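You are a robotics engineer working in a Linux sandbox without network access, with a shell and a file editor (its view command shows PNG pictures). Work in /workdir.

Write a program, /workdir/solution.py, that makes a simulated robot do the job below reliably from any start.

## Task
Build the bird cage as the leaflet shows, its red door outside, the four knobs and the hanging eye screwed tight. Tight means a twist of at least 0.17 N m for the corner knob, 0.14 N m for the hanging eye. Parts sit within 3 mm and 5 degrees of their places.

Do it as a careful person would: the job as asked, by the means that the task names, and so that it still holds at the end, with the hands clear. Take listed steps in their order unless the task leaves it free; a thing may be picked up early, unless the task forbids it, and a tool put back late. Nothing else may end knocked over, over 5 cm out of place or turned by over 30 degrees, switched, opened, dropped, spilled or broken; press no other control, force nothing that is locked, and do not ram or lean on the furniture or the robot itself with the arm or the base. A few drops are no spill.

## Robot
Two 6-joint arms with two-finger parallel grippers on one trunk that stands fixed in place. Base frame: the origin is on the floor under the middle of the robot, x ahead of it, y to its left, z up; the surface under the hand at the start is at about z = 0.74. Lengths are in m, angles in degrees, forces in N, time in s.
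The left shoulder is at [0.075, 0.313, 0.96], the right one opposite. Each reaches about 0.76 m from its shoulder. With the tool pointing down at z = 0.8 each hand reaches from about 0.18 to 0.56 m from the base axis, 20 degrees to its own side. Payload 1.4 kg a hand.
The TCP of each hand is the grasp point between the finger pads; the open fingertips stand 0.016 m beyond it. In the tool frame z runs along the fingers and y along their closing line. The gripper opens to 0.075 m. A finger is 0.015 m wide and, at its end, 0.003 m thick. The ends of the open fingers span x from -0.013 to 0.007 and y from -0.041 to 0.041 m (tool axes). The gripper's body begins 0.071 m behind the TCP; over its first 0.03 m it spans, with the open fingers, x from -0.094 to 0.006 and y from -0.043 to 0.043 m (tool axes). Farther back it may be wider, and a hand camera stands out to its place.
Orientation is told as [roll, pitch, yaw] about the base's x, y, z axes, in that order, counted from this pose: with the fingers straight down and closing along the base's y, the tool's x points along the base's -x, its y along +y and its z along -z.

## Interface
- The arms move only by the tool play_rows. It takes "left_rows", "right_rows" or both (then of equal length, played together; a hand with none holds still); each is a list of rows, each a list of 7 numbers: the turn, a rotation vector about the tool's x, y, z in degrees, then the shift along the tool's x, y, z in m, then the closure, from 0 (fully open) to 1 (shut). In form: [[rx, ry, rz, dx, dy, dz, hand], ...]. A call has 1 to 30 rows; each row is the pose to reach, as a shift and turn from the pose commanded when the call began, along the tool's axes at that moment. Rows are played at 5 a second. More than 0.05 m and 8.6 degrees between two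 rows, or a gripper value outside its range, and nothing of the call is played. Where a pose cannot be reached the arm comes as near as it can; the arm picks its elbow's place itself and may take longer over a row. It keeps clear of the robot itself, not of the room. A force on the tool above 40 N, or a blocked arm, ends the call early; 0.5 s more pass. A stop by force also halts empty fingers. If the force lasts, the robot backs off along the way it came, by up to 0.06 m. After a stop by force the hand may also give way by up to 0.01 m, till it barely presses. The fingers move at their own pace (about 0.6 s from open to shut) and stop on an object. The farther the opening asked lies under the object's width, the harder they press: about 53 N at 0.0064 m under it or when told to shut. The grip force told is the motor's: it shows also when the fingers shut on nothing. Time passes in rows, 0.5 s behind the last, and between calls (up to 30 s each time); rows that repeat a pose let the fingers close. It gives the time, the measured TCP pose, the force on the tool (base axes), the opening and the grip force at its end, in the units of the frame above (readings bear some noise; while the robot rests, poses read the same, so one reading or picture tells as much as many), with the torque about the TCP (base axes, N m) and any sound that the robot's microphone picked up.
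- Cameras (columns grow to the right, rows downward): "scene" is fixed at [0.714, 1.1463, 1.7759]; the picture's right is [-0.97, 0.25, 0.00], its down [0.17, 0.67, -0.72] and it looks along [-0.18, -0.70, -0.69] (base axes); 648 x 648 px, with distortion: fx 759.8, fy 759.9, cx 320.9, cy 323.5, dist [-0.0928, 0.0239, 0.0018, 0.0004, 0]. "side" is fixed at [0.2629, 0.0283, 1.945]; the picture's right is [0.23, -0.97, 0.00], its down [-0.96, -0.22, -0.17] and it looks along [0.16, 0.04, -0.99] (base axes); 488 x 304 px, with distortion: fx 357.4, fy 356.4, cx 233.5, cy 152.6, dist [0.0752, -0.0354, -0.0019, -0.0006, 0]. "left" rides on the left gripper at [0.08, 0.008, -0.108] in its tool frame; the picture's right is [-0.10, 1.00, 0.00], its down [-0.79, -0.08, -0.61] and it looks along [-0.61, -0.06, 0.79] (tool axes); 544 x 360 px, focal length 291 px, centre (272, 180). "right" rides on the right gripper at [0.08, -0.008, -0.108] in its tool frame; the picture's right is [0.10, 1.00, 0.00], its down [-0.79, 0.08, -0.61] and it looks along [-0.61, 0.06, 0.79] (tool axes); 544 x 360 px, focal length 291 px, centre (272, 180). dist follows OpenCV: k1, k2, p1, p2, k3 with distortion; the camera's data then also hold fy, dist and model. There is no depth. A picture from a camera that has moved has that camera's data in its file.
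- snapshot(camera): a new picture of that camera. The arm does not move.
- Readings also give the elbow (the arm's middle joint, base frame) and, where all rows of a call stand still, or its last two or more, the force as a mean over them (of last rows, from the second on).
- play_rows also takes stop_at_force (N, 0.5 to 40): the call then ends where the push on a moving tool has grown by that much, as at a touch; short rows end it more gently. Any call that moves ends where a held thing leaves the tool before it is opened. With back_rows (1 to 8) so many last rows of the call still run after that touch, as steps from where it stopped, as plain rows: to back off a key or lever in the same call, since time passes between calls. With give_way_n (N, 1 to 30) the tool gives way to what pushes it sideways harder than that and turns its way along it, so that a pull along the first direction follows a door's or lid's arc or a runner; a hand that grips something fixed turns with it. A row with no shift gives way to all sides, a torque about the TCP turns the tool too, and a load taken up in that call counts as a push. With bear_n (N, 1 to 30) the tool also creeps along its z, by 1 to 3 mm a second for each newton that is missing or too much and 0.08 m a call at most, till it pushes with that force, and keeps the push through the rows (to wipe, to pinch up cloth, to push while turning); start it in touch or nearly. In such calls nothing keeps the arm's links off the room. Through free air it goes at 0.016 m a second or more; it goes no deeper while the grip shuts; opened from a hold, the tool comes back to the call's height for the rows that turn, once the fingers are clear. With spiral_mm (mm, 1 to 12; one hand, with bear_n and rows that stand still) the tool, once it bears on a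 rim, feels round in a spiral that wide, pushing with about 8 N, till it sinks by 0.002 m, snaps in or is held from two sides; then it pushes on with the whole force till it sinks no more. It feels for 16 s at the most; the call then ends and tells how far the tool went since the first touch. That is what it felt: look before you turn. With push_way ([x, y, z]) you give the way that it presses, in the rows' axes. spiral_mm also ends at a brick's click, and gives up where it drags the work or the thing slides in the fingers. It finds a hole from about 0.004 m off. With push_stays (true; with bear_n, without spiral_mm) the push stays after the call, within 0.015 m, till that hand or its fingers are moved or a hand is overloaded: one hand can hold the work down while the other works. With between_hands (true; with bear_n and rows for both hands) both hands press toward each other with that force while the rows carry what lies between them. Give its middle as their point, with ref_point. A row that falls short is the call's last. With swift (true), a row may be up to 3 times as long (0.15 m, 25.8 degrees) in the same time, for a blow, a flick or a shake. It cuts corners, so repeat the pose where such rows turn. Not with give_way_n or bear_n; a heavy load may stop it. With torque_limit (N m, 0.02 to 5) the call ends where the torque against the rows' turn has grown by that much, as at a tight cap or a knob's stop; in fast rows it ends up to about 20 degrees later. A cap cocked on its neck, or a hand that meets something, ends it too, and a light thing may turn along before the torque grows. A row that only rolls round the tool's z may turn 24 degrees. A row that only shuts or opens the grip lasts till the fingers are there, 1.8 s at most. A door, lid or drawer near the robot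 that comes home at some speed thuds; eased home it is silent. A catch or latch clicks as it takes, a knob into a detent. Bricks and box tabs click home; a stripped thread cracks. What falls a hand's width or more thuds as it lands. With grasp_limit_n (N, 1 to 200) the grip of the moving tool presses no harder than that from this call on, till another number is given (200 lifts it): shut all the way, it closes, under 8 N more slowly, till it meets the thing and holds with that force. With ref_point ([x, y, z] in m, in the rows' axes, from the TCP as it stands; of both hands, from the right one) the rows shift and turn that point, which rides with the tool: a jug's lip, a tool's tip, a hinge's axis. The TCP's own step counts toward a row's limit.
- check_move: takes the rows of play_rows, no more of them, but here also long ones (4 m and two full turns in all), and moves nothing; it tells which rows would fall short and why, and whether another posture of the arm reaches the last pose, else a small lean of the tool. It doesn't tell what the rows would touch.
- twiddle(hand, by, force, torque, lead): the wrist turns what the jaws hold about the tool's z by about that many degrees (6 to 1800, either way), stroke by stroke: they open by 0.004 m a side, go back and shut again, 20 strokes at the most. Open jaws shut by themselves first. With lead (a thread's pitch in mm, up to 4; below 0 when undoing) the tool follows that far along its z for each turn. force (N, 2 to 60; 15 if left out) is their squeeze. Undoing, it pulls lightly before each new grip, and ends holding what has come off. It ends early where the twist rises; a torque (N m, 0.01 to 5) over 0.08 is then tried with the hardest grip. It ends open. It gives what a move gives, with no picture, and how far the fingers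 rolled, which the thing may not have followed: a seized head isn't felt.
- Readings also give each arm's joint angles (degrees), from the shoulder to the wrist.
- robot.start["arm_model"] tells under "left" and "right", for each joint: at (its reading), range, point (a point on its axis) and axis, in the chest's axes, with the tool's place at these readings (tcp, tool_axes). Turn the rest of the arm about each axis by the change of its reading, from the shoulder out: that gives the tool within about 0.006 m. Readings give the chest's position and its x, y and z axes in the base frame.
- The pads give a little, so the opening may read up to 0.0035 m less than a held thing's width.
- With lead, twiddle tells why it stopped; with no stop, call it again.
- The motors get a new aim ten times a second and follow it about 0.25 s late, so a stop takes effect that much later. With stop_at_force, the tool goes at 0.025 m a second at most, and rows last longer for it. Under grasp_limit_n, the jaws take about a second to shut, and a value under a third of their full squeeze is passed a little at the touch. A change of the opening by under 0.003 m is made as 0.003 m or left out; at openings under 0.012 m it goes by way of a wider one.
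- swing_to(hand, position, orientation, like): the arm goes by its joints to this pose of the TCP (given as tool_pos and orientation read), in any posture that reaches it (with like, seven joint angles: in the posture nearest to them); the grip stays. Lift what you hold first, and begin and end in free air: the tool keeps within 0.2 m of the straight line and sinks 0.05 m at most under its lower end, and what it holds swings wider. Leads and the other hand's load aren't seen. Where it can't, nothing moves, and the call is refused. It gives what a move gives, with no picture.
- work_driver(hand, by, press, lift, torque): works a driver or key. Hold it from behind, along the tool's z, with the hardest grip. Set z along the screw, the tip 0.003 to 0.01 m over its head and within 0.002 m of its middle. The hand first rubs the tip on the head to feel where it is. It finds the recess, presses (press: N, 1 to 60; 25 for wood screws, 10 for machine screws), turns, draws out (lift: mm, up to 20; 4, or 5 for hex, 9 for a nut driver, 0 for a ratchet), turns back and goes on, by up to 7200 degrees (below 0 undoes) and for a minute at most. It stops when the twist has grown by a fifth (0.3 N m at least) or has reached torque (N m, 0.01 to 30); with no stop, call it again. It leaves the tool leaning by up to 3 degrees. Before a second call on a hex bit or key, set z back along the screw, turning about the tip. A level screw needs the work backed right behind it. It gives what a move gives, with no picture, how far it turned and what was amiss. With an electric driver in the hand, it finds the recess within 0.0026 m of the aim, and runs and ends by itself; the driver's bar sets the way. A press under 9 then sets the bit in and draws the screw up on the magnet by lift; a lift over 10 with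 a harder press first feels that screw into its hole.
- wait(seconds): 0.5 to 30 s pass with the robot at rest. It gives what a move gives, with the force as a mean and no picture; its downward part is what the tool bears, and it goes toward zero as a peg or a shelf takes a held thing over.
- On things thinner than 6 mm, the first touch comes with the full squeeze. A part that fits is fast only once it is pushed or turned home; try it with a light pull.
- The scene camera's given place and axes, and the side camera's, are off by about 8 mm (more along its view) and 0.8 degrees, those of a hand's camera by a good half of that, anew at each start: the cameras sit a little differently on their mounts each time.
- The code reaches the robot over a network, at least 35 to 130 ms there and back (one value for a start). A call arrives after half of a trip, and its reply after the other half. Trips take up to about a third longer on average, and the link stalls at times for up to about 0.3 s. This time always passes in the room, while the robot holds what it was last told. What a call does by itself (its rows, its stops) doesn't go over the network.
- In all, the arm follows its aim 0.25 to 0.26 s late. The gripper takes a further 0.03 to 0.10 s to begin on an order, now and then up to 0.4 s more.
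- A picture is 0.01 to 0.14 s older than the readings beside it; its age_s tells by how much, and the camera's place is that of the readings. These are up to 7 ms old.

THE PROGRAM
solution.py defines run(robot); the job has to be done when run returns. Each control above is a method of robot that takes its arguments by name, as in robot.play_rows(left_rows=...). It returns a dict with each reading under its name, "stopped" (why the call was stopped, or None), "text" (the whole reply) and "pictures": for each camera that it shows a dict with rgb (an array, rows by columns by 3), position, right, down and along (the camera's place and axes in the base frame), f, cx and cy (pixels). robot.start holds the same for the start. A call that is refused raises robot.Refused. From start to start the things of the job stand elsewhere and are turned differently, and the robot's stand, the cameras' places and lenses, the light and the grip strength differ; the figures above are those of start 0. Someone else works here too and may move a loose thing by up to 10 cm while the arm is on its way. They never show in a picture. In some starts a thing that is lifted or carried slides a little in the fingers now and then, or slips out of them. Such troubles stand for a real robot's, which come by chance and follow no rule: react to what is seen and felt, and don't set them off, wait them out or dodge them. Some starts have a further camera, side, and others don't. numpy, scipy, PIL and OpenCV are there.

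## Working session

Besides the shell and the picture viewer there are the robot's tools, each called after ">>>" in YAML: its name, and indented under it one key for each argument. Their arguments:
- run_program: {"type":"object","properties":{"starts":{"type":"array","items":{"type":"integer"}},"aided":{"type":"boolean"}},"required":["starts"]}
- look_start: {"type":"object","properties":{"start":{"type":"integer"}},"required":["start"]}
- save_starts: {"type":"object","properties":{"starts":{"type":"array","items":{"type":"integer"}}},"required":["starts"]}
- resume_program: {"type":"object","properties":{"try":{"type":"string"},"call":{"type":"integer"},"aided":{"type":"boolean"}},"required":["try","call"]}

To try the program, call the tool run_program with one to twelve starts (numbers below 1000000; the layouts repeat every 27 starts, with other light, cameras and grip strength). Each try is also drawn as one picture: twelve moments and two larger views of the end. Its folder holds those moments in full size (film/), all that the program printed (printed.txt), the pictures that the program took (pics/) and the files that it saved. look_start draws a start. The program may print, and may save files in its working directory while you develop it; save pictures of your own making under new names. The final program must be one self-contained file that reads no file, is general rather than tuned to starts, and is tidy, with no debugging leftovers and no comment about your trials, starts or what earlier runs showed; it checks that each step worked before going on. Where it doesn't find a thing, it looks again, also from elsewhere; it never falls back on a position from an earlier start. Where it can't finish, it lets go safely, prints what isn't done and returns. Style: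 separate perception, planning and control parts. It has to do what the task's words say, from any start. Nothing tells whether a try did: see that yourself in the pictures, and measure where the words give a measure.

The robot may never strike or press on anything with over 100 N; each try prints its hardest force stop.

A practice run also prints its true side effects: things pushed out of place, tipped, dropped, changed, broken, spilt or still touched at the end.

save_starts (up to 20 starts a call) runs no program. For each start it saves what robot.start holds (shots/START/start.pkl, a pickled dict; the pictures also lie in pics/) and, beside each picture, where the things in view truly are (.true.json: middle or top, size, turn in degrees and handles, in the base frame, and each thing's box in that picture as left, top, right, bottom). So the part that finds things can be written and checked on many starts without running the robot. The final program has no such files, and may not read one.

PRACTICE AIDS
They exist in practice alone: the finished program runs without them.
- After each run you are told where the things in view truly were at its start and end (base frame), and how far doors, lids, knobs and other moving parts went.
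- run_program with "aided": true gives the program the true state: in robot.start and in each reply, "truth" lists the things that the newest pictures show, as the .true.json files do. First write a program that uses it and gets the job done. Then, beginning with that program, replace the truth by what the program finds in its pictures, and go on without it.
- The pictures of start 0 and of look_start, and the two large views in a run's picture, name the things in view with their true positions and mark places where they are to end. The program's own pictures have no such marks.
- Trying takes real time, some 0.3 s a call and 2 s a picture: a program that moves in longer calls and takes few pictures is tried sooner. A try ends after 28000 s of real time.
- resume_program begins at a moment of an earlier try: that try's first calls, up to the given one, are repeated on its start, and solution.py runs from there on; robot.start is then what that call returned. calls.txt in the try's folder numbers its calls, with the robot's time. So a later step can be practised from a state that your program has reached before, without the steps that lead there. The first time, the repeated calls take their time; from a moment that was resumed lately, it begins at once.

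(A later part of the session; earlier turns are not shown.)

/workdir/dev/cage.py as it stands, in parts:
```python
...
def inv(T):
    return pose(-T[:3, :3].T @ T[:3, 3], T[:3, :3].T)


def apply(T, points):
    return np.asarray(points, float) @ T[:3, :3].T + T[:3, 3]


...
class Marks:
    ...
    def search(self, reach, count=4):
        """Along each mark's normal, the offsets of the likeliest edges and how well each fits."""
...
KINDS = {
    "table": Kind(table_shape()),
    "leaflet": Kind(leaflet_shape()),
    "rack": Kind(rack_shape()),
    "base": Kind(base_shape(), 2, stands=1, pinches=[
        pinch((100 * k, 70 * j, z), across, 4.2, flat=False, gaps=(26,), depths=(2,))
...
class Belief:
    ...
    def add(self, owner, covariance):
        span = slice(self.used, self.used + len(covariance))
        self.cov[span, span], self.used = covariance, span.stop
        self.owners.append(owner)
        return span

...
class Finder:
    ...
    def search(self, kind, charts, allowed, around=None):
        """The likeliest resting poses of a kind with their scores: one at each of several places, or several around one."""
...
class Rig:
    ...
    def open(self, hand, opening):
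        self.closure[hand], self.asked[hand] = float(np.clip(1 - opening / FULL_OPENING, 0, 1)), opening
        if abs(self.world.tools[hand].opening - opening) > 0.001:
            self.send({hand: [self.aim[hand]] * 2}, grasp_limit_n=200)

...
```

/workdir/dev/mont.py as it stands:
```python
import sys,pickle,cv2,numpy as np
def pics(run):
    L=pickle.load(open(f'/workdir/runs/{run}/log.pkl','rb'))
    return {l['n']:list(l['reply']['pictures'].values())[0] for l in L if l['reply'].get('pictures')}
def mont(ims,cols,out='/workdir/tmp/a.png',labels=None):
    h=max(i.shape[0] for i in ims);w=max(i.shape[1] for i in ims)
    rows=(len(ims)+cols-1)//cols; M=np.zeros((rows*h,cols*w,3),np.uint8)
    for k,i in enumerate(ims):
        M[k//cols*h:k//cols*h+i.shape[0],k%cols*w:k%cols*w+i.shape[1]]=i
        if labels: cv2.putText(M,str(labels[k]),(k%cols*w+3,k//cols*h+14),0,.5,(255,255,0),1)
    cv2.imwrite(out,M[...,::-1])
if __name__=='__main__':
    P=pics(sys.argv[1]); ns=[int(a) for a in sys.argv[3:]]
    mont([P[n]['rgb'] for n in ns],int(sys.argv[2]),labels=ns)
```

```bash
cd /workdir; cat src/c_arm.py; cat src/a_geom.py | sed -n 1,138p | grep -n "^def \|^[A-Z]" 
```

```text
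# ---------------------------------------------------------------------------- geometry: the arms

LIMITS = np.array([[-148, 173], [-88, 118], [2, 175], [-88, 88], [2, 178], [-118, 118]]) * DEG
UPPER_ARM, FOREARM, WRIST_LINK = 0.264, np.array([-0.06, 0, 0.245]), 0.0741
WRIST_TO_TCP = np.array([0.044, 0, 0.1663])
TOOL_DOWN = np.diag([-1.0, 1.0, -1.0])
FULL_OPENING = 0.075
# A finger's profile in mm: z, x of the straight edge, x of the flared edge, thickness, pad's setback.
FINGER = np.array([
    (13.8, 6.6, -5.4, 2.5, 0.2), (10.8, 6.5, -7.7, 3.3, 0.15), (5.8, 6.4, -12.4, 4.2, 0.15), (-2.2, 6.4, -19.8, 5.65, 0.35),
    (-12.2, 6.5, -28.2, 7.4, 0.9), (-22.2, 6.7, -37.1, 11.4, 1.5), (-32.2, 6.7, -44.8, 15.55, 1.8),
    (-44.2, 6.8, -53.5, 20.6, 1.9), (-56.0, 6.8, -88.0, 24.0, 1.9)])
# The links' masses: link, centre of mass, kg.
MASSES = ((1, (0, 0, 0.13), 0.6), (2, (-0.05, 0, 0.12), 0.6), (3, (0, 0, 0.04), 0.35), (5, (0, 0, 0), 0.35),
          (6, (-0.04, 0, -0.11), 0.7))


def tool_axes(pitch, yaw, roll=0.0):
    """The tool leaning by pitch from straight down toward the heading yaw, rolled about its fingers."""
    return rot_z(yaw) @ rot_y(-pitch) @ TOOL_DOWN @ rot_z(roll)


def turns(axis, angles):
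    """Rotation matrices about a coordinate axis, one for each angle."""
    R, i, j = np.zeros((len(angles), 3, 3)), (axis + 1) % 3, (axis + 2) % 3
    R[:, axis, axis], R[:, i, i], R[:, j, j] = 1, np.cos(angles), np.cos(angles)
    R[:, j, i], R[:, i, j] = np.sin(angles), -np.sin(angles)
    return R


def chain(a, b, radius, count):
    return [(*p, radius) for p in np.linspace(a, b, count)]


class Kinematics:
    """One arm's joints, and its links as balls."""

    def __init__(self, hand):
        self.side = 1 if hand == "left" else -1
        self.foot = pose((0.06, 0.3 * self.side, 0.96))
        self.mount = pose((0.0797, 0.0077 * self.side, -0.1085), Rotation.from_matrix([
            (-0.0975 * self.side, -0.787, -0.6092), (0.9952, -0.077 * self.side, -0.0597 * self.side),
            (0, -0.6121, 0.7907)]).as_matrix())
        body = [(x, y, -84, 20) for x in (-77, -44, -11) for y in (-27, 0, 27)] + [(-44, 0, z, 31) for z in (-118, -145, -172)]
        body += [(-82, 0, -110, 16), (88, 8 * self.side, -118, 19)] + chain((-8, 0, -121), (70, 7 * self.side, -119), 7, 8)
        links = [(1, chain((0, 0, 60), (0, 0, 264), 47, 5)), (2, chain((-45, 0, 30), (-60, 0, 215), 38, 6)),
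                 (3, [(0, -12, 0, 36), (0, 12, 0, 36), (-52, 0, 30, 26), (-60, 0, 72, 36)]), (6, body)]
        self.link = np.concatenate([np.full(len(balls), link) for link, balls in links])
        self.balls = np.vstack([balls for _, balls in links]) * MM
        finger = []
        for z in (12.8, 9.5, 5.8, 1.5, -4, -11, -20, -31, -44, -57):
            front, back, thick = (np.interp(-z, -FINGER[:, 0], FINGER[:, k]) for k in (1, 2, 3))
            count = int((front - back) / max(thick, 5)) + 1
            finger += chain((front - thick / 2, thick / 2, z), (back + thick / 2, thick / 2, z), thick / 2, count)
        self.finger = np.array(finger + [(-6, 12, -72, 13), (-44, 12, -72, 13), (-80, 12, -72, 13)]) * MM

    def frames(self, q):
        """For rows of joint angles, the axes and origins of the six links and the tool."""
        q = np.atleast_2d(q)
        R = [self.foot[:3, :3] @ turns(2, -self.side * q[:, 0])]
        p = [np.tile(self.foot[:3, 3], (len(q), 1))]
        for k, offset in ((1, (0.02, 0, 0)), (2, (0, 0, UPPER_ARM)), (3, FOREARM)):
            p.append(p[-1] + R[-1] @ offset)
            R.append(R[-1] @ turns(1, q[:, k]))
        p += [p[-1] + R[-1][:, :, 2] * WRIST_LINK] * 2
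        R.append(R[-1] @ turns(0, -self.side * q[:, 4]))
        R.append(R[-1] @ turns(1, q[:, 5]))
        R.append(R[-1] @ rot_x(self.side * math.pi / 2))
        p.append(p[-1] + R[-1] @ WRIST_TO_TCP)
        return np.stack(R, 1), np.stack(p, 1)

    def forward(self, q):
        """The tool's pose for joint angles, or a stack of poses for rows of them."""
        R, p = self.frames(q)
        T = np.tile(np.eye(4), (len(R), 1, 1))
        T[:, :3, :3], T[:, :3, 3] = R[:, 6], p[:, 6]
        return T if np.ndim(q) == 2 else T[0]

    def axes(self, R):
        return np.stack([-self.side * R[:, 0, :, 2], R[:, 1, :, 1], R[:, 2, :, 1], R[:, 3, :, 1],
                         -self.side * R[:, 4, :, 0], R[:, 5, :, 1]], 1)

    def jacobian(self, q):
        """The tool's shift and turn for each joint's turn."""
        R, p = self.frames(q)
        axes = self.axes(R)[0]
        return np.vstack([np.cross(axes, p[0, 6] - p[0, :6]).T, axes.T])

    def weight(self, q):
        """The torque that the arm's own weight puts on each joint."""
        R, p = self.frames(q)
        axes, torque = self.axes(R), np.zeros((len(R), 6))
        for link, centre, mass in MASSES:
            arms = (p[:, link] + R[:, link] @ centre)[:, None] - p[:, :6]
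            torque += (axes * np.cross(arms, -9.8 * mass * EZ)).sum(2) * (np.arange(6) <= link)
        return torque.reshape(np.shape(q))

    def inverse(self, T):
        """Joint angles for a pose of the tool or a stack of them; nan where the arm is too short."""
        stack = inv(self.foot) @ T.reshape(-1, 4, 4)
        wrist = stack[:, :3, 3] - stack[:, :3, :3] @ WRIST_TO_TCP
        heading = np.arctan2(wrist[:, 1], wrist[:, 0])
        R = turns(2, -heading) @ stack[:, :3, :3]
        sway = np.arccos(np.clip(-self.side * R[:, 1, 2], -1, 1))
        lean = wrap(np.arctan2(R[:, 0, 2], R[:, 2, 2]) - 2.2) + 2.2
        rest = turns(0, self.side * sway) @ turns(1, -lean) @ R @ rot_x(-self.side * math.pi / 2)
        out = np.hypot(wrist[:, 0], wrist[:, 1]) - 0.02 - WRIST_LINK * np.sin(lean)
        up, fore = wrist[:, 2] - WRIST_LINK * np.cos(lean), np.linalg.norm(FOREARM)
        cos = (out ** 2 + up ** 2 - UPPER_ARM ** 2 - fore ** 2) / (2 * UPPER_ARM * fore)
        bend = np.where(np.abs(cos) <= 1, np.arccos(np.clip(cos, -1, 1)), np.nan)
        shoulder = np.arctan2(out, up) - np.arctan2(fore * np.sin(bend), UPPER_ARM + fore * np.cos(bend))
        elbow = bend + math.atan2(-FOREARM[0], FOREARM[2])
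        q = np.stack([-self.side * heading, shoulder, elbow, lean - shoulder - elbow, sway,
                      np.arctan2(rest[:, 0, 2], rest[:, 0, 0])], 1)
        return q.reshape(T.shape[:-2] + (6,))

    def fingers(self, opening):
        one = self.finger + (0, opening / 2, 0, 0)
        return np.vstack([one, one * (1, -1, 1, 1)])

    def body(self, q, opening, extra=np.zeros((0, 4))):
        """The centres and radii of the balls of the links, the fingers and extra balls on the tool."""
        R, p = self.frames(q)
        balls = np.vstack([self.balls, self.fingers(opening), extra])
        link = np.concatenate([self.link, np.full(len(balls) - len(self.link), 6)])
        centres = np.empty((len(R), len(balls), 3))
        for k in (1, 2, 3, 6):
            centres[:, link == k] = balls[link == k, :3] @ R[:, k].transpose(0, 2, 1) + p[:, k, None]
        return centres, balls[:, 3]


def joint_room(q):
    """How far joint angles are from their stops and from a stretched elbow or wrist; negative when out of reach."""
    room = np.minimum(q - LIMITS[:, 0], LIMITS[:, 1] - q).min(-1)
    straight = np.minimum(q[..., 2] - 22 * DEG, 75 * DEG - np.abs(q[..., 4] - math.pi / 2)) / 2
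    return np.nan_to_num(np.minimum(room, straight), nan=-1.0)

3:Parts of the program: geometry (frames, the kit's shapes, the arms), perception (edge fitting of
21:MM = 0.001
22:DEG = math.pi / 180
23:TABLE_Z = 0.74
24:EX, EY, EZ = np.eye(3)
25:HANDS = ("left", "right")
28:def unit(v):
32:def rot_x(a):
37:def rot_y(a):
42:def rot_z(a):
47:def skew(v):
51:def rot(vector):
55:def rotvec(R):
63:def pose(p=(0, 0, 0), R=None):
71:def flat_pose(x, y, yaw, z=TABLE_Z):
75:def inv(T):
79:def apply(T, points):
83:def shifted(T, offset):
88:def turned(T, R, about):
93:def nudge(T, d):
98:def gap(T, U):
103:def lever(arm):
108:def twice(R):
113:def spread(shift, turn):
118:def yaw_of(T):
122:def tilt_of(T):
126:def wrap(a, period=2 * math.pi):
130:def align(a, b):
```

```bash
cd /workdir/dev; ./L 040_start54 190 | awk '/CHECKPOINT long/{f=1} f' | head -48
```

```text
[529] CHECKPOINT long 1210s 1112r 132c 355M 243m
[529] route doorway 7.4 l[0,0,104]p60>air r[0,0,144]p45>seat
[536] at [0.2 1.4 0.1 | -0.1 0.1 0.1] -0.9
[538]     left 0.41 ERR [-0.8 -1.5 -0.7] tilt e89.7 t90 yaw e17.9 t17 true [-408.9  -62.5   81. ]
[538] hold [0.0 -0.3 0.2 | -0.4 0.1 0.2]
[540]     left 0.57 ERR [-0.7  1.3  0.3] tilt e54.6 t55 yaw e21.7 t21 true [-91.3 114.5 341. ]
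[540] hold [0.0 0.0 0.1 | 0.0 0.1 -0.0]
[548] at [0.1 0.7 0.4 | -0.1 -0.1 0.1] -1.1
[554]     right 0.37 ERR [-0.7  2.   8.7] tilt e1.7 t1 yaw e-0.6 t0 true [  3.  -76.2 281. ]
[554] hold [0.2 1.5 -2.6 | -0.2 1.2 0.6]
[554] CHECKPOINT over 1272s 1145r 134c 355M 244m
[555] hover [-11.6 0.0 172.8 | 0.5 2.4 0.2]
[555] views 79 [0.52 0.53 0.53 0.54 0.54]
[558]    poor False 17 0.3
[560]    poor True 17 0.29
[560]    retry 17 leaflet 5.0 5.64
[560]    retry 1 doorway 0.11 0.51
[560]     left 0.51 ERR [ 1.2  2.2 -0. ] tilt e4.6 t5 yaw e0.3 t0 true [  1.1 -76.8 264. ]
[561]     right 0.44 ERR [0.1 1.5 0.4] tilt e4.5 t5 yaw e0.3 t0 true [  2.  -76.5 264. ]
[561]   doubt 0.54
[561]   seen [7.9 0.3 166.0 | 0.9 -4.4 0.4]
[562] down [-14.9 4.1 159.3 | 0.7 2.7 0.3]
[563]    retry 1 doorway 0.16 0.49
[563]     left 0.49 ERR [ 0.8  1.1 -0.3] tilt e7.7 t7 yaw e0.0 t0 true [  0.1 -74.  259. ]
[564]    align [1.5 -0.2 1.8 | -0.1 0.3 0.0] 1.23
[564]     right 0.41 ERR [0.8 0.7 0.5] tilt e7.5 t7 yaw e0.2 t0 true [  0.1 -74.  259. ]
[564]   seen [10.6 1.7 161.5 | 0.7 -7.5 0.2]
[565] hover [7.5 4.7 146.9 | -0.1 -1.6 -0.7]
[566]     left 0.27 ERR [-1.3  0.1 -0. ] tilt e1.8 t3 yaw e-0.9 t-1 true [  7.6 -68.2 246. ]
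[566]   seen [8.7 6.2 147.3 | 0.1 -1.8 -0.9]
[567] down [-12.6 0.6 159.4 | 0.6 2.5 0.4]
[568]    retry 1 doorway 0.25 0.52
[568]     left 0.52 ERR [ 0.4  1.8 -0.4] tilt e7.4 t7 yaw e-0.0 t0 true [  2.  -76.5 260. ]
[569]     right 0.57 ERR [ 0.4  1.9 -0.9] tilt e7.5 t7 yaw e-0.1 t0 true [  2.  -76.5 260. ]
[569]   seen [12.3 -0.0 161.1 | 0.4 -7.5 -0.1]
[570] hover [-6.9 1.2 163.3 | 1.0 1.2 0.1]
[571]    retry 1 doorway 0.16 0.5
[571]     left 0.5 ERR [ 0.4  1.1 -0.2] tilt e4.2 t4 yaw e0.2 t0 true [  3.3 -74.  265. ]
[571]   seen [9.0 2.9 166.4 | 1.2 -4.0 0.3]
[572] down [-2.1 1.9 146.3 | 0.4 0.4 -0.1]
[573]     left 0.47 ERR [ 0.9  1.8 -0.7] tilt e3.0 t3 yaw e-0.3 t0 true [  2.6 -72.1 247. ]
[574]     right 0.47 ERR [ 0.9  1.7 -0.8] tilt e3.0 t3 yaw e-0.4 t0 true [  2.6 -72.1 247. ]
[574]   seen [7.1 5.5 147.7 | 1.3 -2.7 -0.3]
[575] STOPPED stopped in row 13 (right hand): the held thing left the tool; the commanded pose is now the measured one
[575] TROUBLE the right arm was stopped: stopped in row 13 (right hand): the held thing left the tool; the commanded pose is now the measured one
[578] MOVED doorway [355.  25. 919.] -139.0 74 from estimate 9000
[581] MOVED doorway [264.  46. 739.] 147.0 86 from estimate 9000
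[581] NOTE heard thud
```

```bash
cd /workdir/dev; ./L 040_start65 170 | grep -n "knob 1" | head -5; ./L 040_start65 170 | awk '/CHECKPOINT roof/{f=1} f' | grep -v "^.\{0,7\}  stroke\|^.\{0,7\}      \[" | grep -n "knob 1\|TROUBLE\|STOPPED\|at \[\|raked\|CHECKP" | head -60
```

```text
13:[56]    score knob 1 19.1 [679.  50. 752.] 90
20:[56] route knob 1 18 NONE
21:[56] route knob 1 8.8 l[-7,4,2]p47>table
25:[62]    retry 1 knob 1 0.07 0.06
26:[62]    score knob 1 4.1 [703.   3. 752.] 90
1:[683] CHECKPOINT roof 1629s 1586r 291c 493M 245m
3:[691] at [1.1 0.1 0.9 | 0.0 0.1 0.0] -0.4
8:[696] CHECKPOINT over 1655s 1599r 292c 493M 245m
45:[815] STOPPED stopped in row 7 (left hand): the torque grew by the amount asked; the commanded pose is now the measured one
47:[819] STOPPED stopped in row 5 (left hand): the torque grew by the amount asked; the commanded pose is now the measured one
50:[824] CHECKPOINT knob 2 2032s 1997r 301c 493M 245m
52:[831] at [-1.7 0.2 0.8 | -0.1 -0.6 -0.0] 0.3
57:[836] CHECKPOINT over 2056s 2008r 302c 493M 245m
121:[918] STOPPED stopped in row 15 (right hand): the torque grew by the amount asked; the commanded pose is now the measured one
123:[921] STOPPED stopped in row 10 (right hand): the torque grew by the amount asked; the commanded pose is now the measured one
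126:[928] CHECKPOINT knob 4 2364s 2279r 313c 493M 245m
128:[935] at [0.5 -1.5 0.3 | -0.2 -0.2 0.0] -0.0
133:[940] CHECKPOINT over 2387s 2292r 314c 493M 245m
167:[1007] STOPPED stopped in row 20 (left hand): the torque grew by the amount asked; the commanded pose is now the measured one
169:[1011] STOPPED stopped in row 13 (left hand): the torque grew by the amount asked; the commanded pose is now the measured one
171:[1016] CHECKPOINT knob 3 2681s 2569r 322c 493M 245m
176:[1029]    score knob 1 13.5 [723.  17. 752.] 90
177:[1029] found knob 1 [722.8   16.66 752.  ] [698.4    1.33 751.77] 90
178:[1029] route knob 1 inf NONE
179:[1029] TROUBLE there is no way to bring the knob 1 to its place
180:[1029] route knob 1 18 NONE
181:[1029] route knob 1 inf NONE
182:[1029] route knob 1 inf NONE
183:[1029] TROUBLE there is no way to set the knob 1 aside
184:[1029] route knob 1 22.6 l[0,0,15]p65>table
185:[1041]    retry 1 knob 1 0.01 0.02
186:[1041]    score knob 1 5.7 [709.  31. 752.] 90
187:[1041]    retry 1 knob 1 0.01 0.62
188:[1041] raked [-55.43  22.96  -0.  ] [-6.7 -13.6 1.3 | 87.8 18.4 -155.8]
189:[1041] CHECKPOINT knob 1 2754s 2620r 349c 493M 245m
190:[1041] route knob 1 inf NONE
191:[1041] TROUBLE there is no way to bring the knob 1 to its place
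192:[1043] route knob 1 18 NONE
193:[1043] route knob 1 inf NONE
194:[1043] route knob 1 inf NONE
195:[1043] TROUBLE there is no way to set the knob 1 aside
196:[1043] route knob 1 20.0 l[0,0,15]p59>table
197:[1055]    retry 1 knob 1 0.01 0.01
198:[1055]    score knob 1 5.4 [703.  41. 755.] 0
199:[1055]    retry 1 knob 1 0.01 0.67
200:[1055] raked [-42.43  42.43  -0.  ] [-9.3 22.4 -13.4 | 87.4 21.0 -0.2]
201:[1055] CHECKPOINT knob 1 2810s 2659r 372c 493M 245m
202:[1055] route knob 1 inf NONE
203:[1055] TROUBLE there is no way to bring the knob 1 to its place
204:[1056] route knob 1 18 NONE
205:[1056] route knob 1 8.3 l[3,3,21]p54>table
206:[1063] at [-1.5 -1.1 -0.5 | -0.2 -0.3 0.3] -1.5
207:[1065] STOPPED stopped in row 4 (left hand): the held thing left the tool; the commanded pose is now the measured one
208:[1065] TROUBLE the left arm was stopped: stopped in row 4 (left hand): the held thing left the tool; the commanded pose is now the measured one
212:[1083]    score knob 1 14.8 [715.  25. 755.] 0
213:[1083] found knob 1 [715.07  24.68 755.05] [694.18  40.69 757.87] 0
214:[1083] route knob 1 inf NONE
215:[1083] TROUBLE there is no way to bring the knob 1 to its place
216:[1083] route knob 1 18 NONE
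217:[1083] route knob 1 inf NONE
218:[1083] route knob 1 inf NONE
219:[1083] TROUBLE there is no way to set the knob 1 aside
220:[1083] route knob 1 21.3 l[0,0,15]p65>table
221:[1095]    retry 1 knob 1 0.01 0.05
222:[1095]    score knob 1 4.2 [716.  26. 755.] 0
```

```bash
cd /workdir/dev; cat > t.py <<'E'
import glob,re,numpy as np,collections
R=collections.defaultdict(list)
num=lambda l:np.array([float(x) for x in re.findall(r'-?\d+\.\d+',l.split(']',1)[1])[:6]])
for f in sorted(glob.glob('/workdir/runs/0[34][0-9]*/log.txt')):
    if f.split('/')[3][:3]<'038': continue
    kind=None; cur=None
    for l in open(f):
        m=re.search(r'\] route (\w+)',l)
        if m: kind=m[1]
        if 'CHECKPOINT over' in l: cur=dict(kind=kind,h=[],s=[],d=0,run=f.split('/')[3]); R[kind].append(cur)
        if cur is None: continue
        if '] hover' in l: cur['h'].append(num(l))
        if ']   seen' in l: cur['s'].append(num(l))
        if '] down' in l: cur['d']+=1
for k,v in R.items():
    v=[c for c in v if c['s']]
    s=np.array([c['s'][0] for c in v]); h=np.array([c['h'][0] for c in v])
    print(k,len(v),'downs',sorted(collections.Counter(c['d'] for c in v).items()))
    print('    hover sd',h.std(0).round(1),'seen mean',s.mean(0).round(1),'sd',s.std(0).round(1),'max',np.abs(s-np.median(s,0)).max(0).round(1))
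E
python t.py
```

```text
tray 15 downs [(1, 9), (2, 4), (4, 2)]
    hover sd [5.  4.5 1.4 1.  1.  0.2] seen mean [ 2.9 -0.9 11.5 -0.2 -0.5  0.2] sd [5.7 5.1 1.3 0.9 1.1 0.3] max [12.2 11.2  2.9  2.3  2.5  0.6]
cup 39 downs [(0, 2), (1, 32), (6, 2), (9, 3)]
    hover sd [0.8 0.5 1.1 0.2 0.2 0.1] seen mean [ 1.9 -1.9 16.2 -0.1 -0.8  0.1] sd [1.2 1.  1.3 0.8 0.6 0.6] max [2.9 2.5 5.6 3.  1.9 1.5]
perch 30 downs [(1, 21), (2, 6), (3, 2), (6, 1)]
    hover sd [0.6 0.8 1.  0.2 0.2 0.1] seen mean [-0.2 -1.4 31.2 -0.1  0.1 -0. ] sd [0.8 0.9 1.  0.5 0.4 0.3] max [2.  2.6 2.7 1.5 1.  0.8]
post 60 downs [(1, 59), (2, 1)]
    hover sd [1.8 1.  1.8 0.2 0.5 0.2] seen mean [ 2.000e-01 -2.700e+00  1.863e+02 -6.000e-01 -0.000e+00  1.000e-01] sd [1.4 1.3 1.8 0.5 0.5 0.7] max [3.6 4.4 3.4 2.4 1.6 1.5]
short 30 downs [(1, 22), (2, 5), (3, 3)]
    hover sd [1.2 0.7 1.1 0.2 0.3 0.2] seen mean [-3.000e-01 -3.000e+00  1.574e+02 -8.000e-01  2.000e-01 -1.000e-01] sd [1.4 2.3 1.1 0.8 0.4 0.2] max [5.8 6.8 2.3 2.  1.5 0.6]
long 15 downs [(1, 14), (2, 1)]
    hover sd [0.9 0.6 3.  0.2 0.1 0.2] seen mean [-1.200e+00 -3.400e+00  1.576e+02 -9.000e-01  4.000e-01 -1.000e-01] sd [0.8 1.  3.  0.2 0.2 0.2] max [ 2.1  1.9 11.5  0.7  0.3  0.3]
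doorway 15 downs [(1, 13), (2, 1), (3, 1)]
    hover sd [3.9 0.7 4.  0.3 0.8 0.1] seen mean [ 4.400e+00 -1.300e+00  1.576e+02 -1.000e-01 -1.100e+00 -1.000e-01] sd [1.5 0.8 2.4 0.3 1.  0.2] max [4.  1.6 9.1 1.1 3.4 0.5]
door 11 downs [(1, 8), (2, 2), (3, 1)]
    hover sd [1.  0.8 1.2 0.2 0.2 0.2] seen mean [ 0.5 -5.5 58.5 -0.6 -0.1  0.1] sd [2.8 2.9 1.2 0.5 0.2 0.4] max [9.  9.8 2.8 1.2 0.4 1.1]
roof 13 downs [(1, 12), (9, 1)]
    hover sd [0.8 1.  0.5 0.2 0.2 0.2] seen mean [ 2.7 -1.7 23.8 -0.4 -0.9 -0.3] sd [1.  0.9 0.4 0.2 0.2 0.3] max [2.6 2.2 1.1 0.5 0.6 0.8]
knob 40 downs [(1, 34), (2, 2), (4, 2), (6, 1), (8, 1)]
    hover sd [1.2 0.8 1.8 0.2 0.3 0.2] seen mean [ 0.3 -1.  20.  -0.8  0.2  0.2] sd [1.4 1.  1.6 1.6 1.3 0.7] max [4.2 1.9 4.8 9.3 6.8 1.6]
eye 9 downs [(1, 3), (2, 3), (9, 3)]
    hover sd [0.4 1.2 1.4 0.4 0.4 0.2] seen mean [ 1.3 -2.  13.1 -0.8 -0.8  0.6] sd [1.1 1.2 1.4 0.6 0.6 0.6] max [2.7 2.  2.6 1.5 1.1 1.2]
```

```bash
cd /workdir/dev; cat >> t.py <<'E'
print([(c['run'],k,c['d']) for k,v in R.items() for c in v if c['d']>3])
E
python t.py | tail -1; ./L 040_start74 150 | awk '/route eye/{f=1} f' | grep -v "right 0\|left 0\|views" | head -64
```

```text
[('038_start48', 'tray', 4), ('040_start71', 'tray', 4), ('040_start85', 'cup', 9), ('040_start85', 'cup', 6), ('040_start85', 'cup', 9), ('040_start85', 'cup', 9), ('040_start85', 'cup', 6), ('040_start78', 'perch', 6), ('040_start79', 'roof', 9), ('038_start45', 'knob', 8), ('038_start48', 'knob', 6), ('040_start65', 'knob', 4), ('040_start79', 'knob', 4), ('040_start74', 'eye', 9), ('040_start74', 'eye', 9), ('040_start80', 'eye', 9)]
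[1087] route eye 2.1 r[0,0,5]p75>seat
[1094] at [-0.2 1.1 1.0 | -0.3 0.2 -0.2] -1.9
[1096] hold [-2.1 0.1 -1.5 | -2.1 1.1 0.6]
[1099] hold [-0.3 0.1 0.4 | 0.3 -1.0 0.3]
[1099] CHECKPOINT over 3034s 2781r 303c 455M 228m
[1100] hover [1.0 -2.5 13.5 | -0.8 -1.0 0.2]
[1103]   doubt 0.38
[1103]   seen [1.0 -2.3 13.0 | -1.1 -1.1 0.9]
[1104] down [-3.4 1.7 11.1 | 0.9 1.3 0.1]
[1106]   seen [-3.2 1.8 11.8 | 1.2 0.8 -0.4]
[1107] hover [0.4 -0.7 13.2 | -0.0 -0.3 0.0]
[1108]    poor False 17 0.32
[1110]    poor True 17 0.31
[1110]    retry 17 roof 5.34 5.37
[1110]   seen [0.3 -0.7 12.6 | -0.0 -0.2 -0.0]
[1111] down [-2.8 2.3 11.1 | 0.7 1.2 -0.2]
[1113]   seen [-3.0 2.8 11.8 | 0.7 1.1 -0.6]
[1114] hover [0.2 -0.3 14.3 | -0.1 -0.1 -0.2]
[1115]   seen [0.1 -0.1 14.2 | -0.2 0.1 -0.4]
[1116] down [-2.7 1.4 11.4 | 0.7 1.3 -0.2]
[1118]   seen [-2.8 1.9 11.6 | 1.0 1.3 -0.2]
[1119] hover [-0.1 -0.1 15.2 | -0.0 -0.1 0.2]
[1122]   doubt 0.31
[1122]   seen [0.0 0.1 14.7 | 0.1 0.2 0.2]
[1123] down [-2.6 1.6 11.0 | 0.8 1.2 0.1]
[1124]    retry 1 eye 0.24 0.28
[1124]    retry 1 eye 0.24 0.27
[1125]   seen [-2.2 1.8 11.7 | 0.8 -0.2 0.6]
[1126] hover [0.2 0.2 14.5 | -0.3 -0.1 0.0]
[1127]   seen [-0.1 0.2 15.2 | -0.2 0.6 -0.1]
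[1128] down [-2.2 2.0 11.3 | 0.8 1.2 -0.1]
[1129]    retry 1 eye 0.25 0.27
[1129]    retry 1 eye 0.25 0.26
[1130]   seen [-2.9 2.6 11.4 | 1.5 2.4 0.0]
[1131] hover [-0.1 -0.2 13.8 | 0.1 -0.2 0.1]
[1132]   seen [-0.4 -0.2 14.2 | 0.3 -0.1 0.1]
[1133] down [-2.1 1.8 10.9 | 0.7 1.1 -0.1]
[1135]   seen [-2.7 1.9 11.4 | 0.8 1.8 0.0]
[1136] hover [0.5 0.5 15.1 | -0.0 -0.1 -0.5]
[1138]    poor False 18 0.28
[1140]    poor True 18 0.27
[1140]    retry 18 roof 4.93 5.03
[1140]    retry 1 eye 0.26 0.31
[1140]    retry 1 eye 0.26 0.32
[1141]   doubt 0.32
[1141]   seen [0.6 0.2 14.3 | -0.3 -0.2 -0.6]
[1142] down [-2.8 0.9 10.9 | 0.8 1.3 0.0]
[1143]    poor False 17 0.29
[1145]    poor True 17 0.29
[1145]    retry 17 roof 5.01 4.96
[1146]   seen [-2.7 1.0 11.4 | -0.0 0.7 0.0]
[1147] hover [-1.1 0.4 14.6 | 0.0 0.1 -0.0]
[1148]    poor False 17 0.3
[1150]    poor True 17 0.31
[1150]    retry 17 roof 5.33 5.38
[1150]    retry 1 eye 0.26 0.27
[1150]    retry 1 eye 0.26 0.32
[1150]   seen [-1.4 0.6 14.7 | 0.2 0.2 -0.1]
[1151] down [-2.3 1.2 11.3 | 0.8 1.4 0.2]
[1152]    poor False 17 0.3
[1154]    poor True 17 0.3
[1154]    retry 17 roof 5.15 5.1
[1155]   seen [-2.4 1.5 11.7 | 0.5 1.8 0.1]
[1156] hover [0.4 -0.1 15.0 | -0.0 -0.1 0.2]
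```

```bash
cd /workdir/dev; ./L 040_start79 150 | awk '/route roof/{f=1} f' | grep -v "views\|poor\|doubt" | head -50 | cut -c1-130; ./L 040_start79 150 | grep -n "TROUBLE\|STOPPED.*force\|MOVED" | head -20
```

```text
[655] route roof 0.7 r[0,0,47]p45>seat
[662] at [-0.2 -0.6 -0.3 | -0.3 0.0 -0.1] 0.6
[664]     right 0.69 ERR [12.5  5.   2.1] tilt e2.1 t2 yaw e30.3 t32 true [ 33.1 236.8  48. ]
[664] hold [-0.1 -0.2 0.6 | 0.2 -0.0 -0.1]
[669]    retry 7 leaflet 2.06 2.27
[669]     right 0.56 ERR [7.5 8.8 0.9] tilt e2.0 t2 yaw e-0.5 t1 true [ -3.3 -10.1 249. ]
[669] hold [-0.2 0.1 0.1 | -0.1 0.0 0.0]
[669] CHECKPOINT over 1471s 1300r 174c 354M 236m
[672] hover [4.9 -2.3 25.1 | -0.6 -1.5 -0.2]
[677]    retry 21 table 2.78 3.63
[677]     left 0.46 ERR [4.1 9.  0.5] tilt e1.5 t1 yaw e0.1 t2 true [ -4.2 -10.5 230. ]
[680]     right 0.54 ERR [4.1 8.9 0.7] tilt e1.4 t1 yaw e0.1 t2 true [ -4.2 -10.5 230. ]
[680]   seen [0.6 -1.8 24.2 | -0.3 -1.4 0.1]
[681] down [-3.7 2.1 21.0 | 0.3 1.0 -0.1]
[684]    retry 21 rack 3.49 3.59
[684]     left 0.47 ERR [ 2.5 10.5 -0.3] tilt e0.6 t0 yaw e-0.0 t2 true [ -7.1  -6.3 227. ]
[687]    retry 9 leaflet 2.1 2.17
[687]     right 0.52 ERR [2.4 9.5 0.4] tilt e0.3 t0 yaw e-0.0 t2 true [ -7.1  -6.3 227. ]
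[687]   seen [-4.5 3.2 20.9 | 0.0 -0.3 -0.0]
[688] hover [2.3 -1.5 23.7 | -0.1 -0.2 -0.0]
[691]    retry 21 rack 3.76 3.79
[691]     left 0.41 ERR [ 0.8  8.6 -0.4] tilt e0.4 t0 yaw e0.0 t2 true [ -0.2  -9.8 230. ]
[691]   seen [0.8 -1.3 23.1 | -0.1 -0.4 0.0]
[692] down [-2.6 1.2 20.1 | 0.1 0.4 -0.0]
[695]    retry 21 rack 3.85 3.98
[695]     left 0.48 ERR [ 1.3  9.7 -0.5] tilt e0.6 t0 yaw e-0.3 t2 true [ -3.6  -6.9 227. ]
[698]    retry 9 leaflet 1.87 1.61
[698]     right 0.65 ERR [ 1.4  9.5 -0.1] tilt e0.5 t0 yaw e-0.2 t2 true [ -3.6  -6.9 227. ]
[698]   seen [-1.9 2.5 20.4 | 0.0 -0.5 -0.2]
[699] hover [0.7 -0.0 23.7 | -0.1 -0.4 0.1]
[702]    retry 21 rack 3.92 3.97
[702]     left 0.47 ERR [ 0.8  9.2 -0.3] tilt e0.5 t0 yaw e0.1 t2 true [ -0.6  -8.9 230. ]
[702]   seen [0.5 0.2 23.2 | -0.2 -0.4 0.1]
[703] down [-2.1 0.9 20.1 | 0.1 0.3 0.2]
[706]    retry 21 rack 3.98 4.14
[706]     left 0.49 ERR [ 0.5  9.4 -0.7] tilt e0.6 t0 yaw e-0.0 t2 true [ -2.3  -7.5 227. ]
[709]    retry 8 leaflet 1.5 1.74
[709]     right 0.67 ERR [ 0.6  9.2 -0.3] tilt e0.5 t0 yaw e0.1 t2 true [ -2.3  -7.5 227. ]
[709]   seen [-1.4 1.7 20.2 | -0.0 -0.5 0.1]
[710] hover [0.8 0.2 25.6 | -0.1 -0.2 0.1]
[714]    retry 21 doorway 3.49 3.88
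[714]     left 0.46 ERR [ 0.6  9.  -0.3] tilt e0.3 t0 yaw e0.0 t2 true [  0.4  -8.5 232. ]
[717]    retry 7 leaflet 1.5 1.74
[717]     right 0.68 ERR [0.4 8.7 0.2] tilt e0.2 t0 yaw e0.0 t2 true [  0.4  -8.5 232. ]
[717]   seen [0.9 0.0 25.7 | -0.1 -0.2 0.0]
[718] down [-2.0 0.7 20.4 | 0.1 0.7 -0.1]
[721]    retry 21 table 3.6 3.85
[721]     left 0.44 ERR [ 0.6  9.5 -0.3] tilt e0.6 t0 yaw e-0.2 t2 true [ -1.9  -8.4 227. ]
[724]    retry 7 leaflet 1.59 1.56
[724]     right 0.69 ERR [0.2 9.2 0.5] tilt e0.5 t0 yaw e-0.2 t2 true [ -1.9  -8.4 227. ]
52:[107] MOVED tray [ 367. -127.  753.] -91.0 0 from estimate 32
56:[108] TROUBLE the tray is not as it was thought to be
57:[110] TROUBLE there is no way to set the tray aside
87:[162] MOVED base [392.  -1. 838.] -112.0 0 from estimate 2
421:[550] TROUBLE there is no way to bring the door to its place
424:[561] MOVED door [750. 372. 749.] -171.0 79 from estimate 12
426:[562] MOVED door [751. 370. 745.] -170.0 69 from estimate 13
427:[562] TROUBLE the left hand missed the door
431:[572] TROUBLE there is no way to bring the door to its place
435:[572] TROUBLE there is no way to set the door aside
437:[580] MOVED door [688. 374. 745.] -163.0 69 from estimate 65
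441:[584] TROUBLE there is no way to bring the door to its place
444:[593] MOVED door [693. 366. 753.] -179.0 86 from estimate 13
454:[599] MOVED base [398. -14. 838.] -113.0 0 from estimate 13
455:[599] MOVED tray [398. -13. 768.] -113.0 0 from estimate 12
456:[599] MOVED short [437.  78. 838.] 158.0 0 from estimate 14
457:[599] MOVED long [463. -42. 838.] -113.0 0 from estimate 14
458:[599] MOVED post [372. 105. 835.] -117.0 1 from estimate 13
459:[599] MOVED post [501.  51. 835.] 156.0 0 from estimate 15
460:[599] MOVED post [ 425. -134.  835.] 158.0 0 from estimate 13
```

```bash
cd /workdir/dev; d=/workdir/runs/040_start79; awk '/^\[584\] TROUBLE/{f=1} f' $d/log.txt | grep -v "MOVED [tslpc]" | head -50 | cut -c1-330; grep -A3 "^#59[5-9] " $d/trace.txt | cut -c1-200 | grep "^#"
```

```text
[584] TROUBLE there is no way to bring the door to its place
[586] route door 18 NONE
[586] route door 11.3 l[-17,-3,49]p49>table
    see 589 left rack:0.54 table:0.32 leaflet:0.32 door:0.46
    see 591 left rack:0.57 leaflet:0.28 table:0.39 door:0.52
[593] MOVED door [693. 366. 753.] -179.0 86 from estimate 13
[593] at [-3.8 -0.6 -1.2 | -0.0 -0.5 0.3] -14.3
    see 596 left leaflet:0.30 table:0.28 rack:0.60 door:0.10
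    see 596 left door:0.20
[596]    retry 1 door 0.1 0.2
    see 596 left door:0.33
[596]    retry 1 door 0.2 0.33
[596]     left 0.33 ERR [-9.1 19.3 -5.2] tilt e83.1 t86 yaw e39.8 t24 true [-451.7  141.    35. ]
[596] hold [-19.8 -9.6 6.7 | 8.0 9.6 -14.4]
    see 598 left rack:0.40 leaflet:0.35 table:0.28 door:0.19
    see 598 left door:0.19
[598]    retry 1 door 0.19 0.19
    see 598 left door:0.34
[598]    retry 1 door 0.19 0.34
[598]     left 0.34 ERR [-5.8  5.7  1. ] tilt e71.0 t70 yaw e-25.8 t-33 true [-218.4    6.7   48. ]
[598] hold [5.2 -0.6 -13.3 | 5.6 28.6 -1.5]
[599] MOVED base [398. -14. 838.] -113.0 0 from estimate 13
[599] STOPPED stopped in row 14 (left hand): the arm was blocked (hand on something outside); the commanded pose is now the measured one
[599] TROUBLE the left arm was stopped: stopped in row 14 (left hand): the arm was blocked (hand on something outside); the commanded pose is now the measured one
[600] route door 9.0 l[-17,-3,49]p78>air r[0,-14,59]p15>seat
    see 603 left long:0.05 roof:0.35 table:0.66 perch1:0.01 leaflet:0.67 tray:0.03 cup2:0.00 base:0.08 short2:0.02 post1:0.03 door:0.36
[603]    poor False 10 0.19
    see 605 left long:0.02 roof:0.35 table:0.64 perch1:0.01 leaflet:0.67 tray:0.04 cup2:0.00 base:0.08 short2:0.02 post1:0.03 door:0.35
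[605]    poor True 10 0.19
    see 605 left long:0.51 table:0.28 perch1:0.46 roof:0.14 leaflet:0.45 tray:0.48 cup2:0.48 short2:0.09 post1:0.16 base:0.47
[605]    retry 10 long 1.88 3.52
[605]     left 0.35 ERR [ 5.   5.2 -4. ] tilt e54.9 t60 yaw e4.3 t8 true [100.5  16.6 249. ]
[605] hold [1.6 0.1 -0.8 | -0.2 -0.8 1.2]
    see 608 right leaflet:0.78 rack:0.31 short2:0.02 table:0.67 cup1:0.01 short1:0.14 long:0.04 post1:0.09 roof:0.67 perch2:0.06 post2:0.05 tray:0.02 perch1:0.00 knob3:0.38 base:0.02 post4:0.03 door:0.07
[608]    poor False 16 0.2
    see 610 right leaflet:0.78 rack:0.33 short2:0.02 table:0.66 cup1:0.01 short1:0.14 long:0.04 post1:0.07 roof:0.66 perch2:0.06 post2:0.05 tray:0.02 perch1:0.00 knob3:0.37 base:0.01 post4:0.05 doorway:0.03 door:0.08
[610]    poor True 17 0.19
    see 610 right leaflet:0.79 rack:0.33 short2:0.05 table:0.68 long:0.08 cup1:0.01 post1:0.07 short1:0.11 perch2:0.05 roof:0.71 tray:0.02 post2:0.08 perch1:0.00 knob3:0.33 base:0.03 post4:0.08 doorway:0.06
[610]    retry 17 leaflet 3.31 3.49
    see 612 right leaflet:0.77 short2:0.00 long:0.04 rack:0.22 short1:0.12 table:0.68 post1:0.04 perch2:0.04 cup1:0.01 roof:0.72 perch1:0.00 post2:0.06 tray:0.04 knob3:0.35 base:0.05 doorway:0.05 door:0.09
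[612]    poor False 16 0.2
    see 614 right leaflet:0.77 short2:0.00 long:0.04 rack:0.23 short1:0.11 table:0.69 post1:0.02 perch2:0.04 cup1:0.01 roof:0.72 perch1:0.00 post2:0.06 tray:0.03 knob3:0.35 base:0.03 doorway:0.00 door:0.10
[614]    poor True 16 0.19
    see 614 right leaflet:0.80 long:0.05 table:0.67 rack:0.26 post1:0.12 perch2:0.03 short1:0.10 cup1:0.02 post2:0.06 roof:0.69 tray:0.22 perch1:0.00 base:0.06 knob3:0.24 short2:0.06
[614]    retry 16 leaflet 3.11 3.39
[616] at [-0.6 0.8 -0.1 | -0.1 -0.1 -0.1] -0.4
[618] ANCHOR left [ 0.62 -3.02  3.77 -5.89  1.21 -3.53]
    see 624 right doorway:0.03 cup2:0.03 short2:0.02 table:0.76 tray:0.02 short1:0.10 rack:0.65 post4:0.03 perch2:0.00 knob4:0.58 post3:0.01 base:0.11 knob1:0.61 door:0.53
[624]    poor False 13 0.23
    see 626 right doorway:0.03 cup2:0.03 short2:0.01 table:0.75 tray:0.03 short1:0.10 rack:0.64 post4:0.03 perch2:0.00 knob4:0.59 post3:0.01 base:0.12 knob1:0.63 door:0.52
#595 play_rows {'left_rows': 6}
#596 snapshot {'camera': 'left'}
#597 play_rows {'left_rows': 24}
#598 snapshot {'camera': 'left'}
#599 play_rows {'left_rows': 22}
```

```bash
cd /workdir/dev; cat > t.py <<'E'
from env import *
import collections
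def bite(g,top):
    # lowest z of the pad along the vertical line through the pinch
    z=np.arange(-40,top*1e3+.1,.5)*1e-3; P=np.column_stack([0*z+g.centre[0],0*z+g.centre[1],z]); x,y,w=apply(inv(g.tool),P).T
    ok=(x<.0064)&(x>.88*w-.0175)&(w<.0138); return (top-z[ok].min())*1e3 if ok.any() else 0
for name,top in (('tray',.026),('cup',.030),('perch',.079),('knob',.0152),('roof',.053),('eye',.0095)):
    D=collections.defaultdict(set)
    for g in KINDS[name].grasps:
        if abs(g.across[2])>.1 or g.tool[2,2]>0.01: continue
        if name in('perch','roof') and g.hold is not KINDS[name].pinches[0] or name=='eye' and g.centre[2]>.01: continue
        p=round(math.degrees(math.acos(-g.tool[2,2]))); up='camup' if g.tool[2,0]>-.01 else 'camdn'
        D[p,up].add((round(apply(inv(g.tool),g.centre)[2]*1e3),round(bite(g,top))))
    print(name,'; '.join(f'{k[0]}{k[1][3:]} {sorted(v)}' for k,v in sorted(D.items())))
E
python t.py; grep -h "route tray" /workdir/runs/0{38,39,40}*/log.txt | cut -d' ' -f4- | grep -v NONE | tr '\n' ';'; ./L 040_start85 160 | grep -n "tray" | head -30
```

```text
tray 0up [(0, 20), (5, 15), (10, 10)]; 15dn [(5, 16), (10, 10)]; 15up [(5, 16), (10, 10)]; 30dn [(5, 17), (10, 11)]; 30up [(5, 17), (10, 11)]; 45dn [(0, 16), (5, 16), (10, 12)]; 45up [(10, 12)]; 60dn [(0, 14), (5, 14), (10, 14)]; 75dn [(0, 13), (5, 13), (10, 13)]
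cup 0up [(0, 22), (5, 17), (10, 12)]; 15dn [(0, 23), (5, 18), (10, 12)]; 15up [(0, 23), (5, 18), (10, 12)]; 30dn [(0, 22), (5, 19), (10, 13)]; 30up [(0, 22), (5, 19), (10, 13)]; 45dn [(0, 18), (5, 18), (10, 14)]; 45up [(0, 22), (5, 18), (10, 14)]; 60dn [(0, 16), (5, 16), (10, 16)]; 60up [(0, 22), (5, 19), (10, 15)]; 75dn [(0, 15), (5, 15), (10, 15)]; 75up [(0, 24), (5, 19), (10, 16)]; 90dn [(0, 15), (5, 15), (10, 15)]; 90up [(0, 26), (5, 22), (10, 17)]
perch 0up [(0, 19), (5, 14), (10, 9)]; 15dn [(0, 20), (5, 15), (10, 9)]; 15up [(0, 20), (5, 15), (10, 9)]; 30dn [(0, 19), (5, 16), (10, 10)]; 30up [(0, 19), (5, 16), (10, 10)]; 45dn [(0, 15), (5, 15), (10, 11)]; 45up [(0, 19), (5, 16), (10, 11)]; 60dn [(0, 13), (5, 13), (10, 13)]; 60up [(0, 19), (5, 16), (10, 12)]; 75dn [(0, 12), (5, 12), (10, 12)]; 75up [(0, 20), (5, 16), (10, 13)]; 90dn [(0, 12), (5, 12), (10, 12)]; 90up [(0, 24), (5, 19), (10, 14)]
knob 0up [(7, 13), (10, 9), (11, 9)]; 15dn [(7, 13), (10, 9), (11, 9)]; 15up [(7, 13), (10, 9), (11, 9)]; 30dn [(7, 14), (10, 10), (11, 10)]; 30up [(7, 14), (10, 10), (11, 10)]; 45dn [(7, 15), (10, 11), (11, 11)]; 45up [(7, 15), (10, 11), (11, 11)]; 60dn [(7, 13), (10, 13)]; 60up [(7, 15), (10, 12), (11, 12)]; 75dn [(7, 13), (10, 13), (11, 13)]; 75up [(7, 15), (10, 13), (11, 13)]; 90dn [(7, 12), (10, 12)]; 90up [(7, 17), (10, 14)]
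roof 0up [(5, 14), (10, 9)]; 15dn [(5, 15), (10, 9)]; 15up [(5, 15), (10, 9)]; 30dn [(10, 10)]; 30up [(10, 10)]; 45dn [(5, 15), (10, 11)]; 45up [(5, 16), (10, 11)]; 60dn [(5, 13), (10, 13)]; 75dn [(0, 12), (5, 12), (10, 12)]; 90dn [(0, 12), (5, 12), (10, 12)]
eye 0up [(7, 11), (10, 8)]; 15dn [(7, 12), (10, 8), (11, 8)]; 15up [(7, 12), (10, 8), (11, 8)]; 30dn [(7, 12), (10, 8)]; 30up [(7, 12), (10, 8)]; 45dn [(7, 14), (10, 9)]; 45up [(7, 13), (10, 9), (11, 9)]; 60dn [(7, 12), (10, 11), (11, 11)]; 60up [(7, 13), (10, 10), (11, 10)]; 75dn [(7, 11), (10, 11), (11, 11)]; 75up [(7, 14), (10, 11), (11, 11)]; 90dn [(7, 10), (10, 10)]; 90up [(7, 16), (10, 12)]
0.6 r[-28,-22,19]p30>seat;0.6 r[-28,-22,19]p30>table;0.7 r[-28,-22,19]p45>seat;0.6 r[28,22,19]p30>seat;0.6 r[-28,-22,19]p30>seat;1.4 l[-28,-22,19]p45>seat;0.7 r[28,22,19]p30>seat;1.5 l[28,22,19]p45>seat;0.6 r[-28,-22,19]p30>seat;1.3 l[28,22,19]p45>seat;0.9 r[-28,-22,19]p45>seat;0.6 r[28,22,19]p30>seat;1.1 r[-28,-22,19]p45>table;1.4 r[28,22,19]p45>seat;1.0 r[-28,-22,19]p45>table;1.3 l[28,22,19]p30>seat;1.9 l[-28,-22,19]p45>seat;1.3 l[28,22,19]p45>seat;1.5 l[-28,-22,19]p45>seat;0.8 l[28,22,19]p45>seat;0.4 r[-28,-22,19]p30>table;0.6 r[-28,-22,19]p30>seat;2:[6]    score tray 9.1 [ 302. -173.  753.] 0
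18:[56] site [0.4 0. ] ['knob 3', 'knob 4', 'tray', 'roof']
46:[118] TROUBLE there is no way to set the tray aside
47:[119] TROUBLE there is no way to set the tray aside
55:[134] route tray 1.3 l[28,22,19]p45>seat
61:[147] MOVED tray [ 342. -125.  753.] -82.0 0 from estimate 9000
62:[163]    score tray 31.5 [ 337. -125.  753.] 0
63:[163] found tray [ 337.37 -124.73  753.  ] [ 361.51 -119.98  804.91] 0
64:[163] route tray 1.5 l[-28,-22,19]p45>seat
73:[177] MOVED tray [563.  94. 776.] 2.0 0 from estimate 9000
74:[190]    score tray 30.0 [566.  87. 768.] 0
75:[190] found tray [566.12  86.52 767.9 ] [567.28  92.05 836.24] 0
76:[190] CHECKPOINT tray 564s 743r 114c 303M 206m
80:[215] route tray 0.8 l[28,22,19]p45>seat
82:[216] MOVED tray [397. -12. 776.] 73.0 0 from estimate 24
83:[219] MOVED tray [399. -14. 776.] 72.0 0 from estimate 21
84:[222] MOVED tray [397. -25. 776.] 73.0 0 from estimate 14
88:[225] MOVED tray [376.  -2. 776.] 87.0 0 from estimate 9000
90:[244]    score tray 12.5 [400.  -9. 768.] 0
91:[244] found tray [399.59  -9.38 768.02] [407.11 -31.01 879.63] 0
92:[244] CHECKPOINT tray 692s 813r 125c 303M 215m
118:[268] MOVED tray [373.  -2. 776.] 89.0 0 from estimate 31
127:[275] MOVED tray [369.  -1. 776.] 91.0 0 from estimate 33
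275:[385] MOVED tray [369.   2. 776.] 90.0 0 from estimate 31
536:[604]    retry 4 tray 1.2 0.57
543:[607] MOVED tray [373.  -5. 776.] 93.0 0 from estimate 33
548:[611]    retry 4 tray 1.06 0.5
558:[618]    retry 4 tray 0.96 1.3
575:[645]    retry 5 tray 1.83 1.8
```

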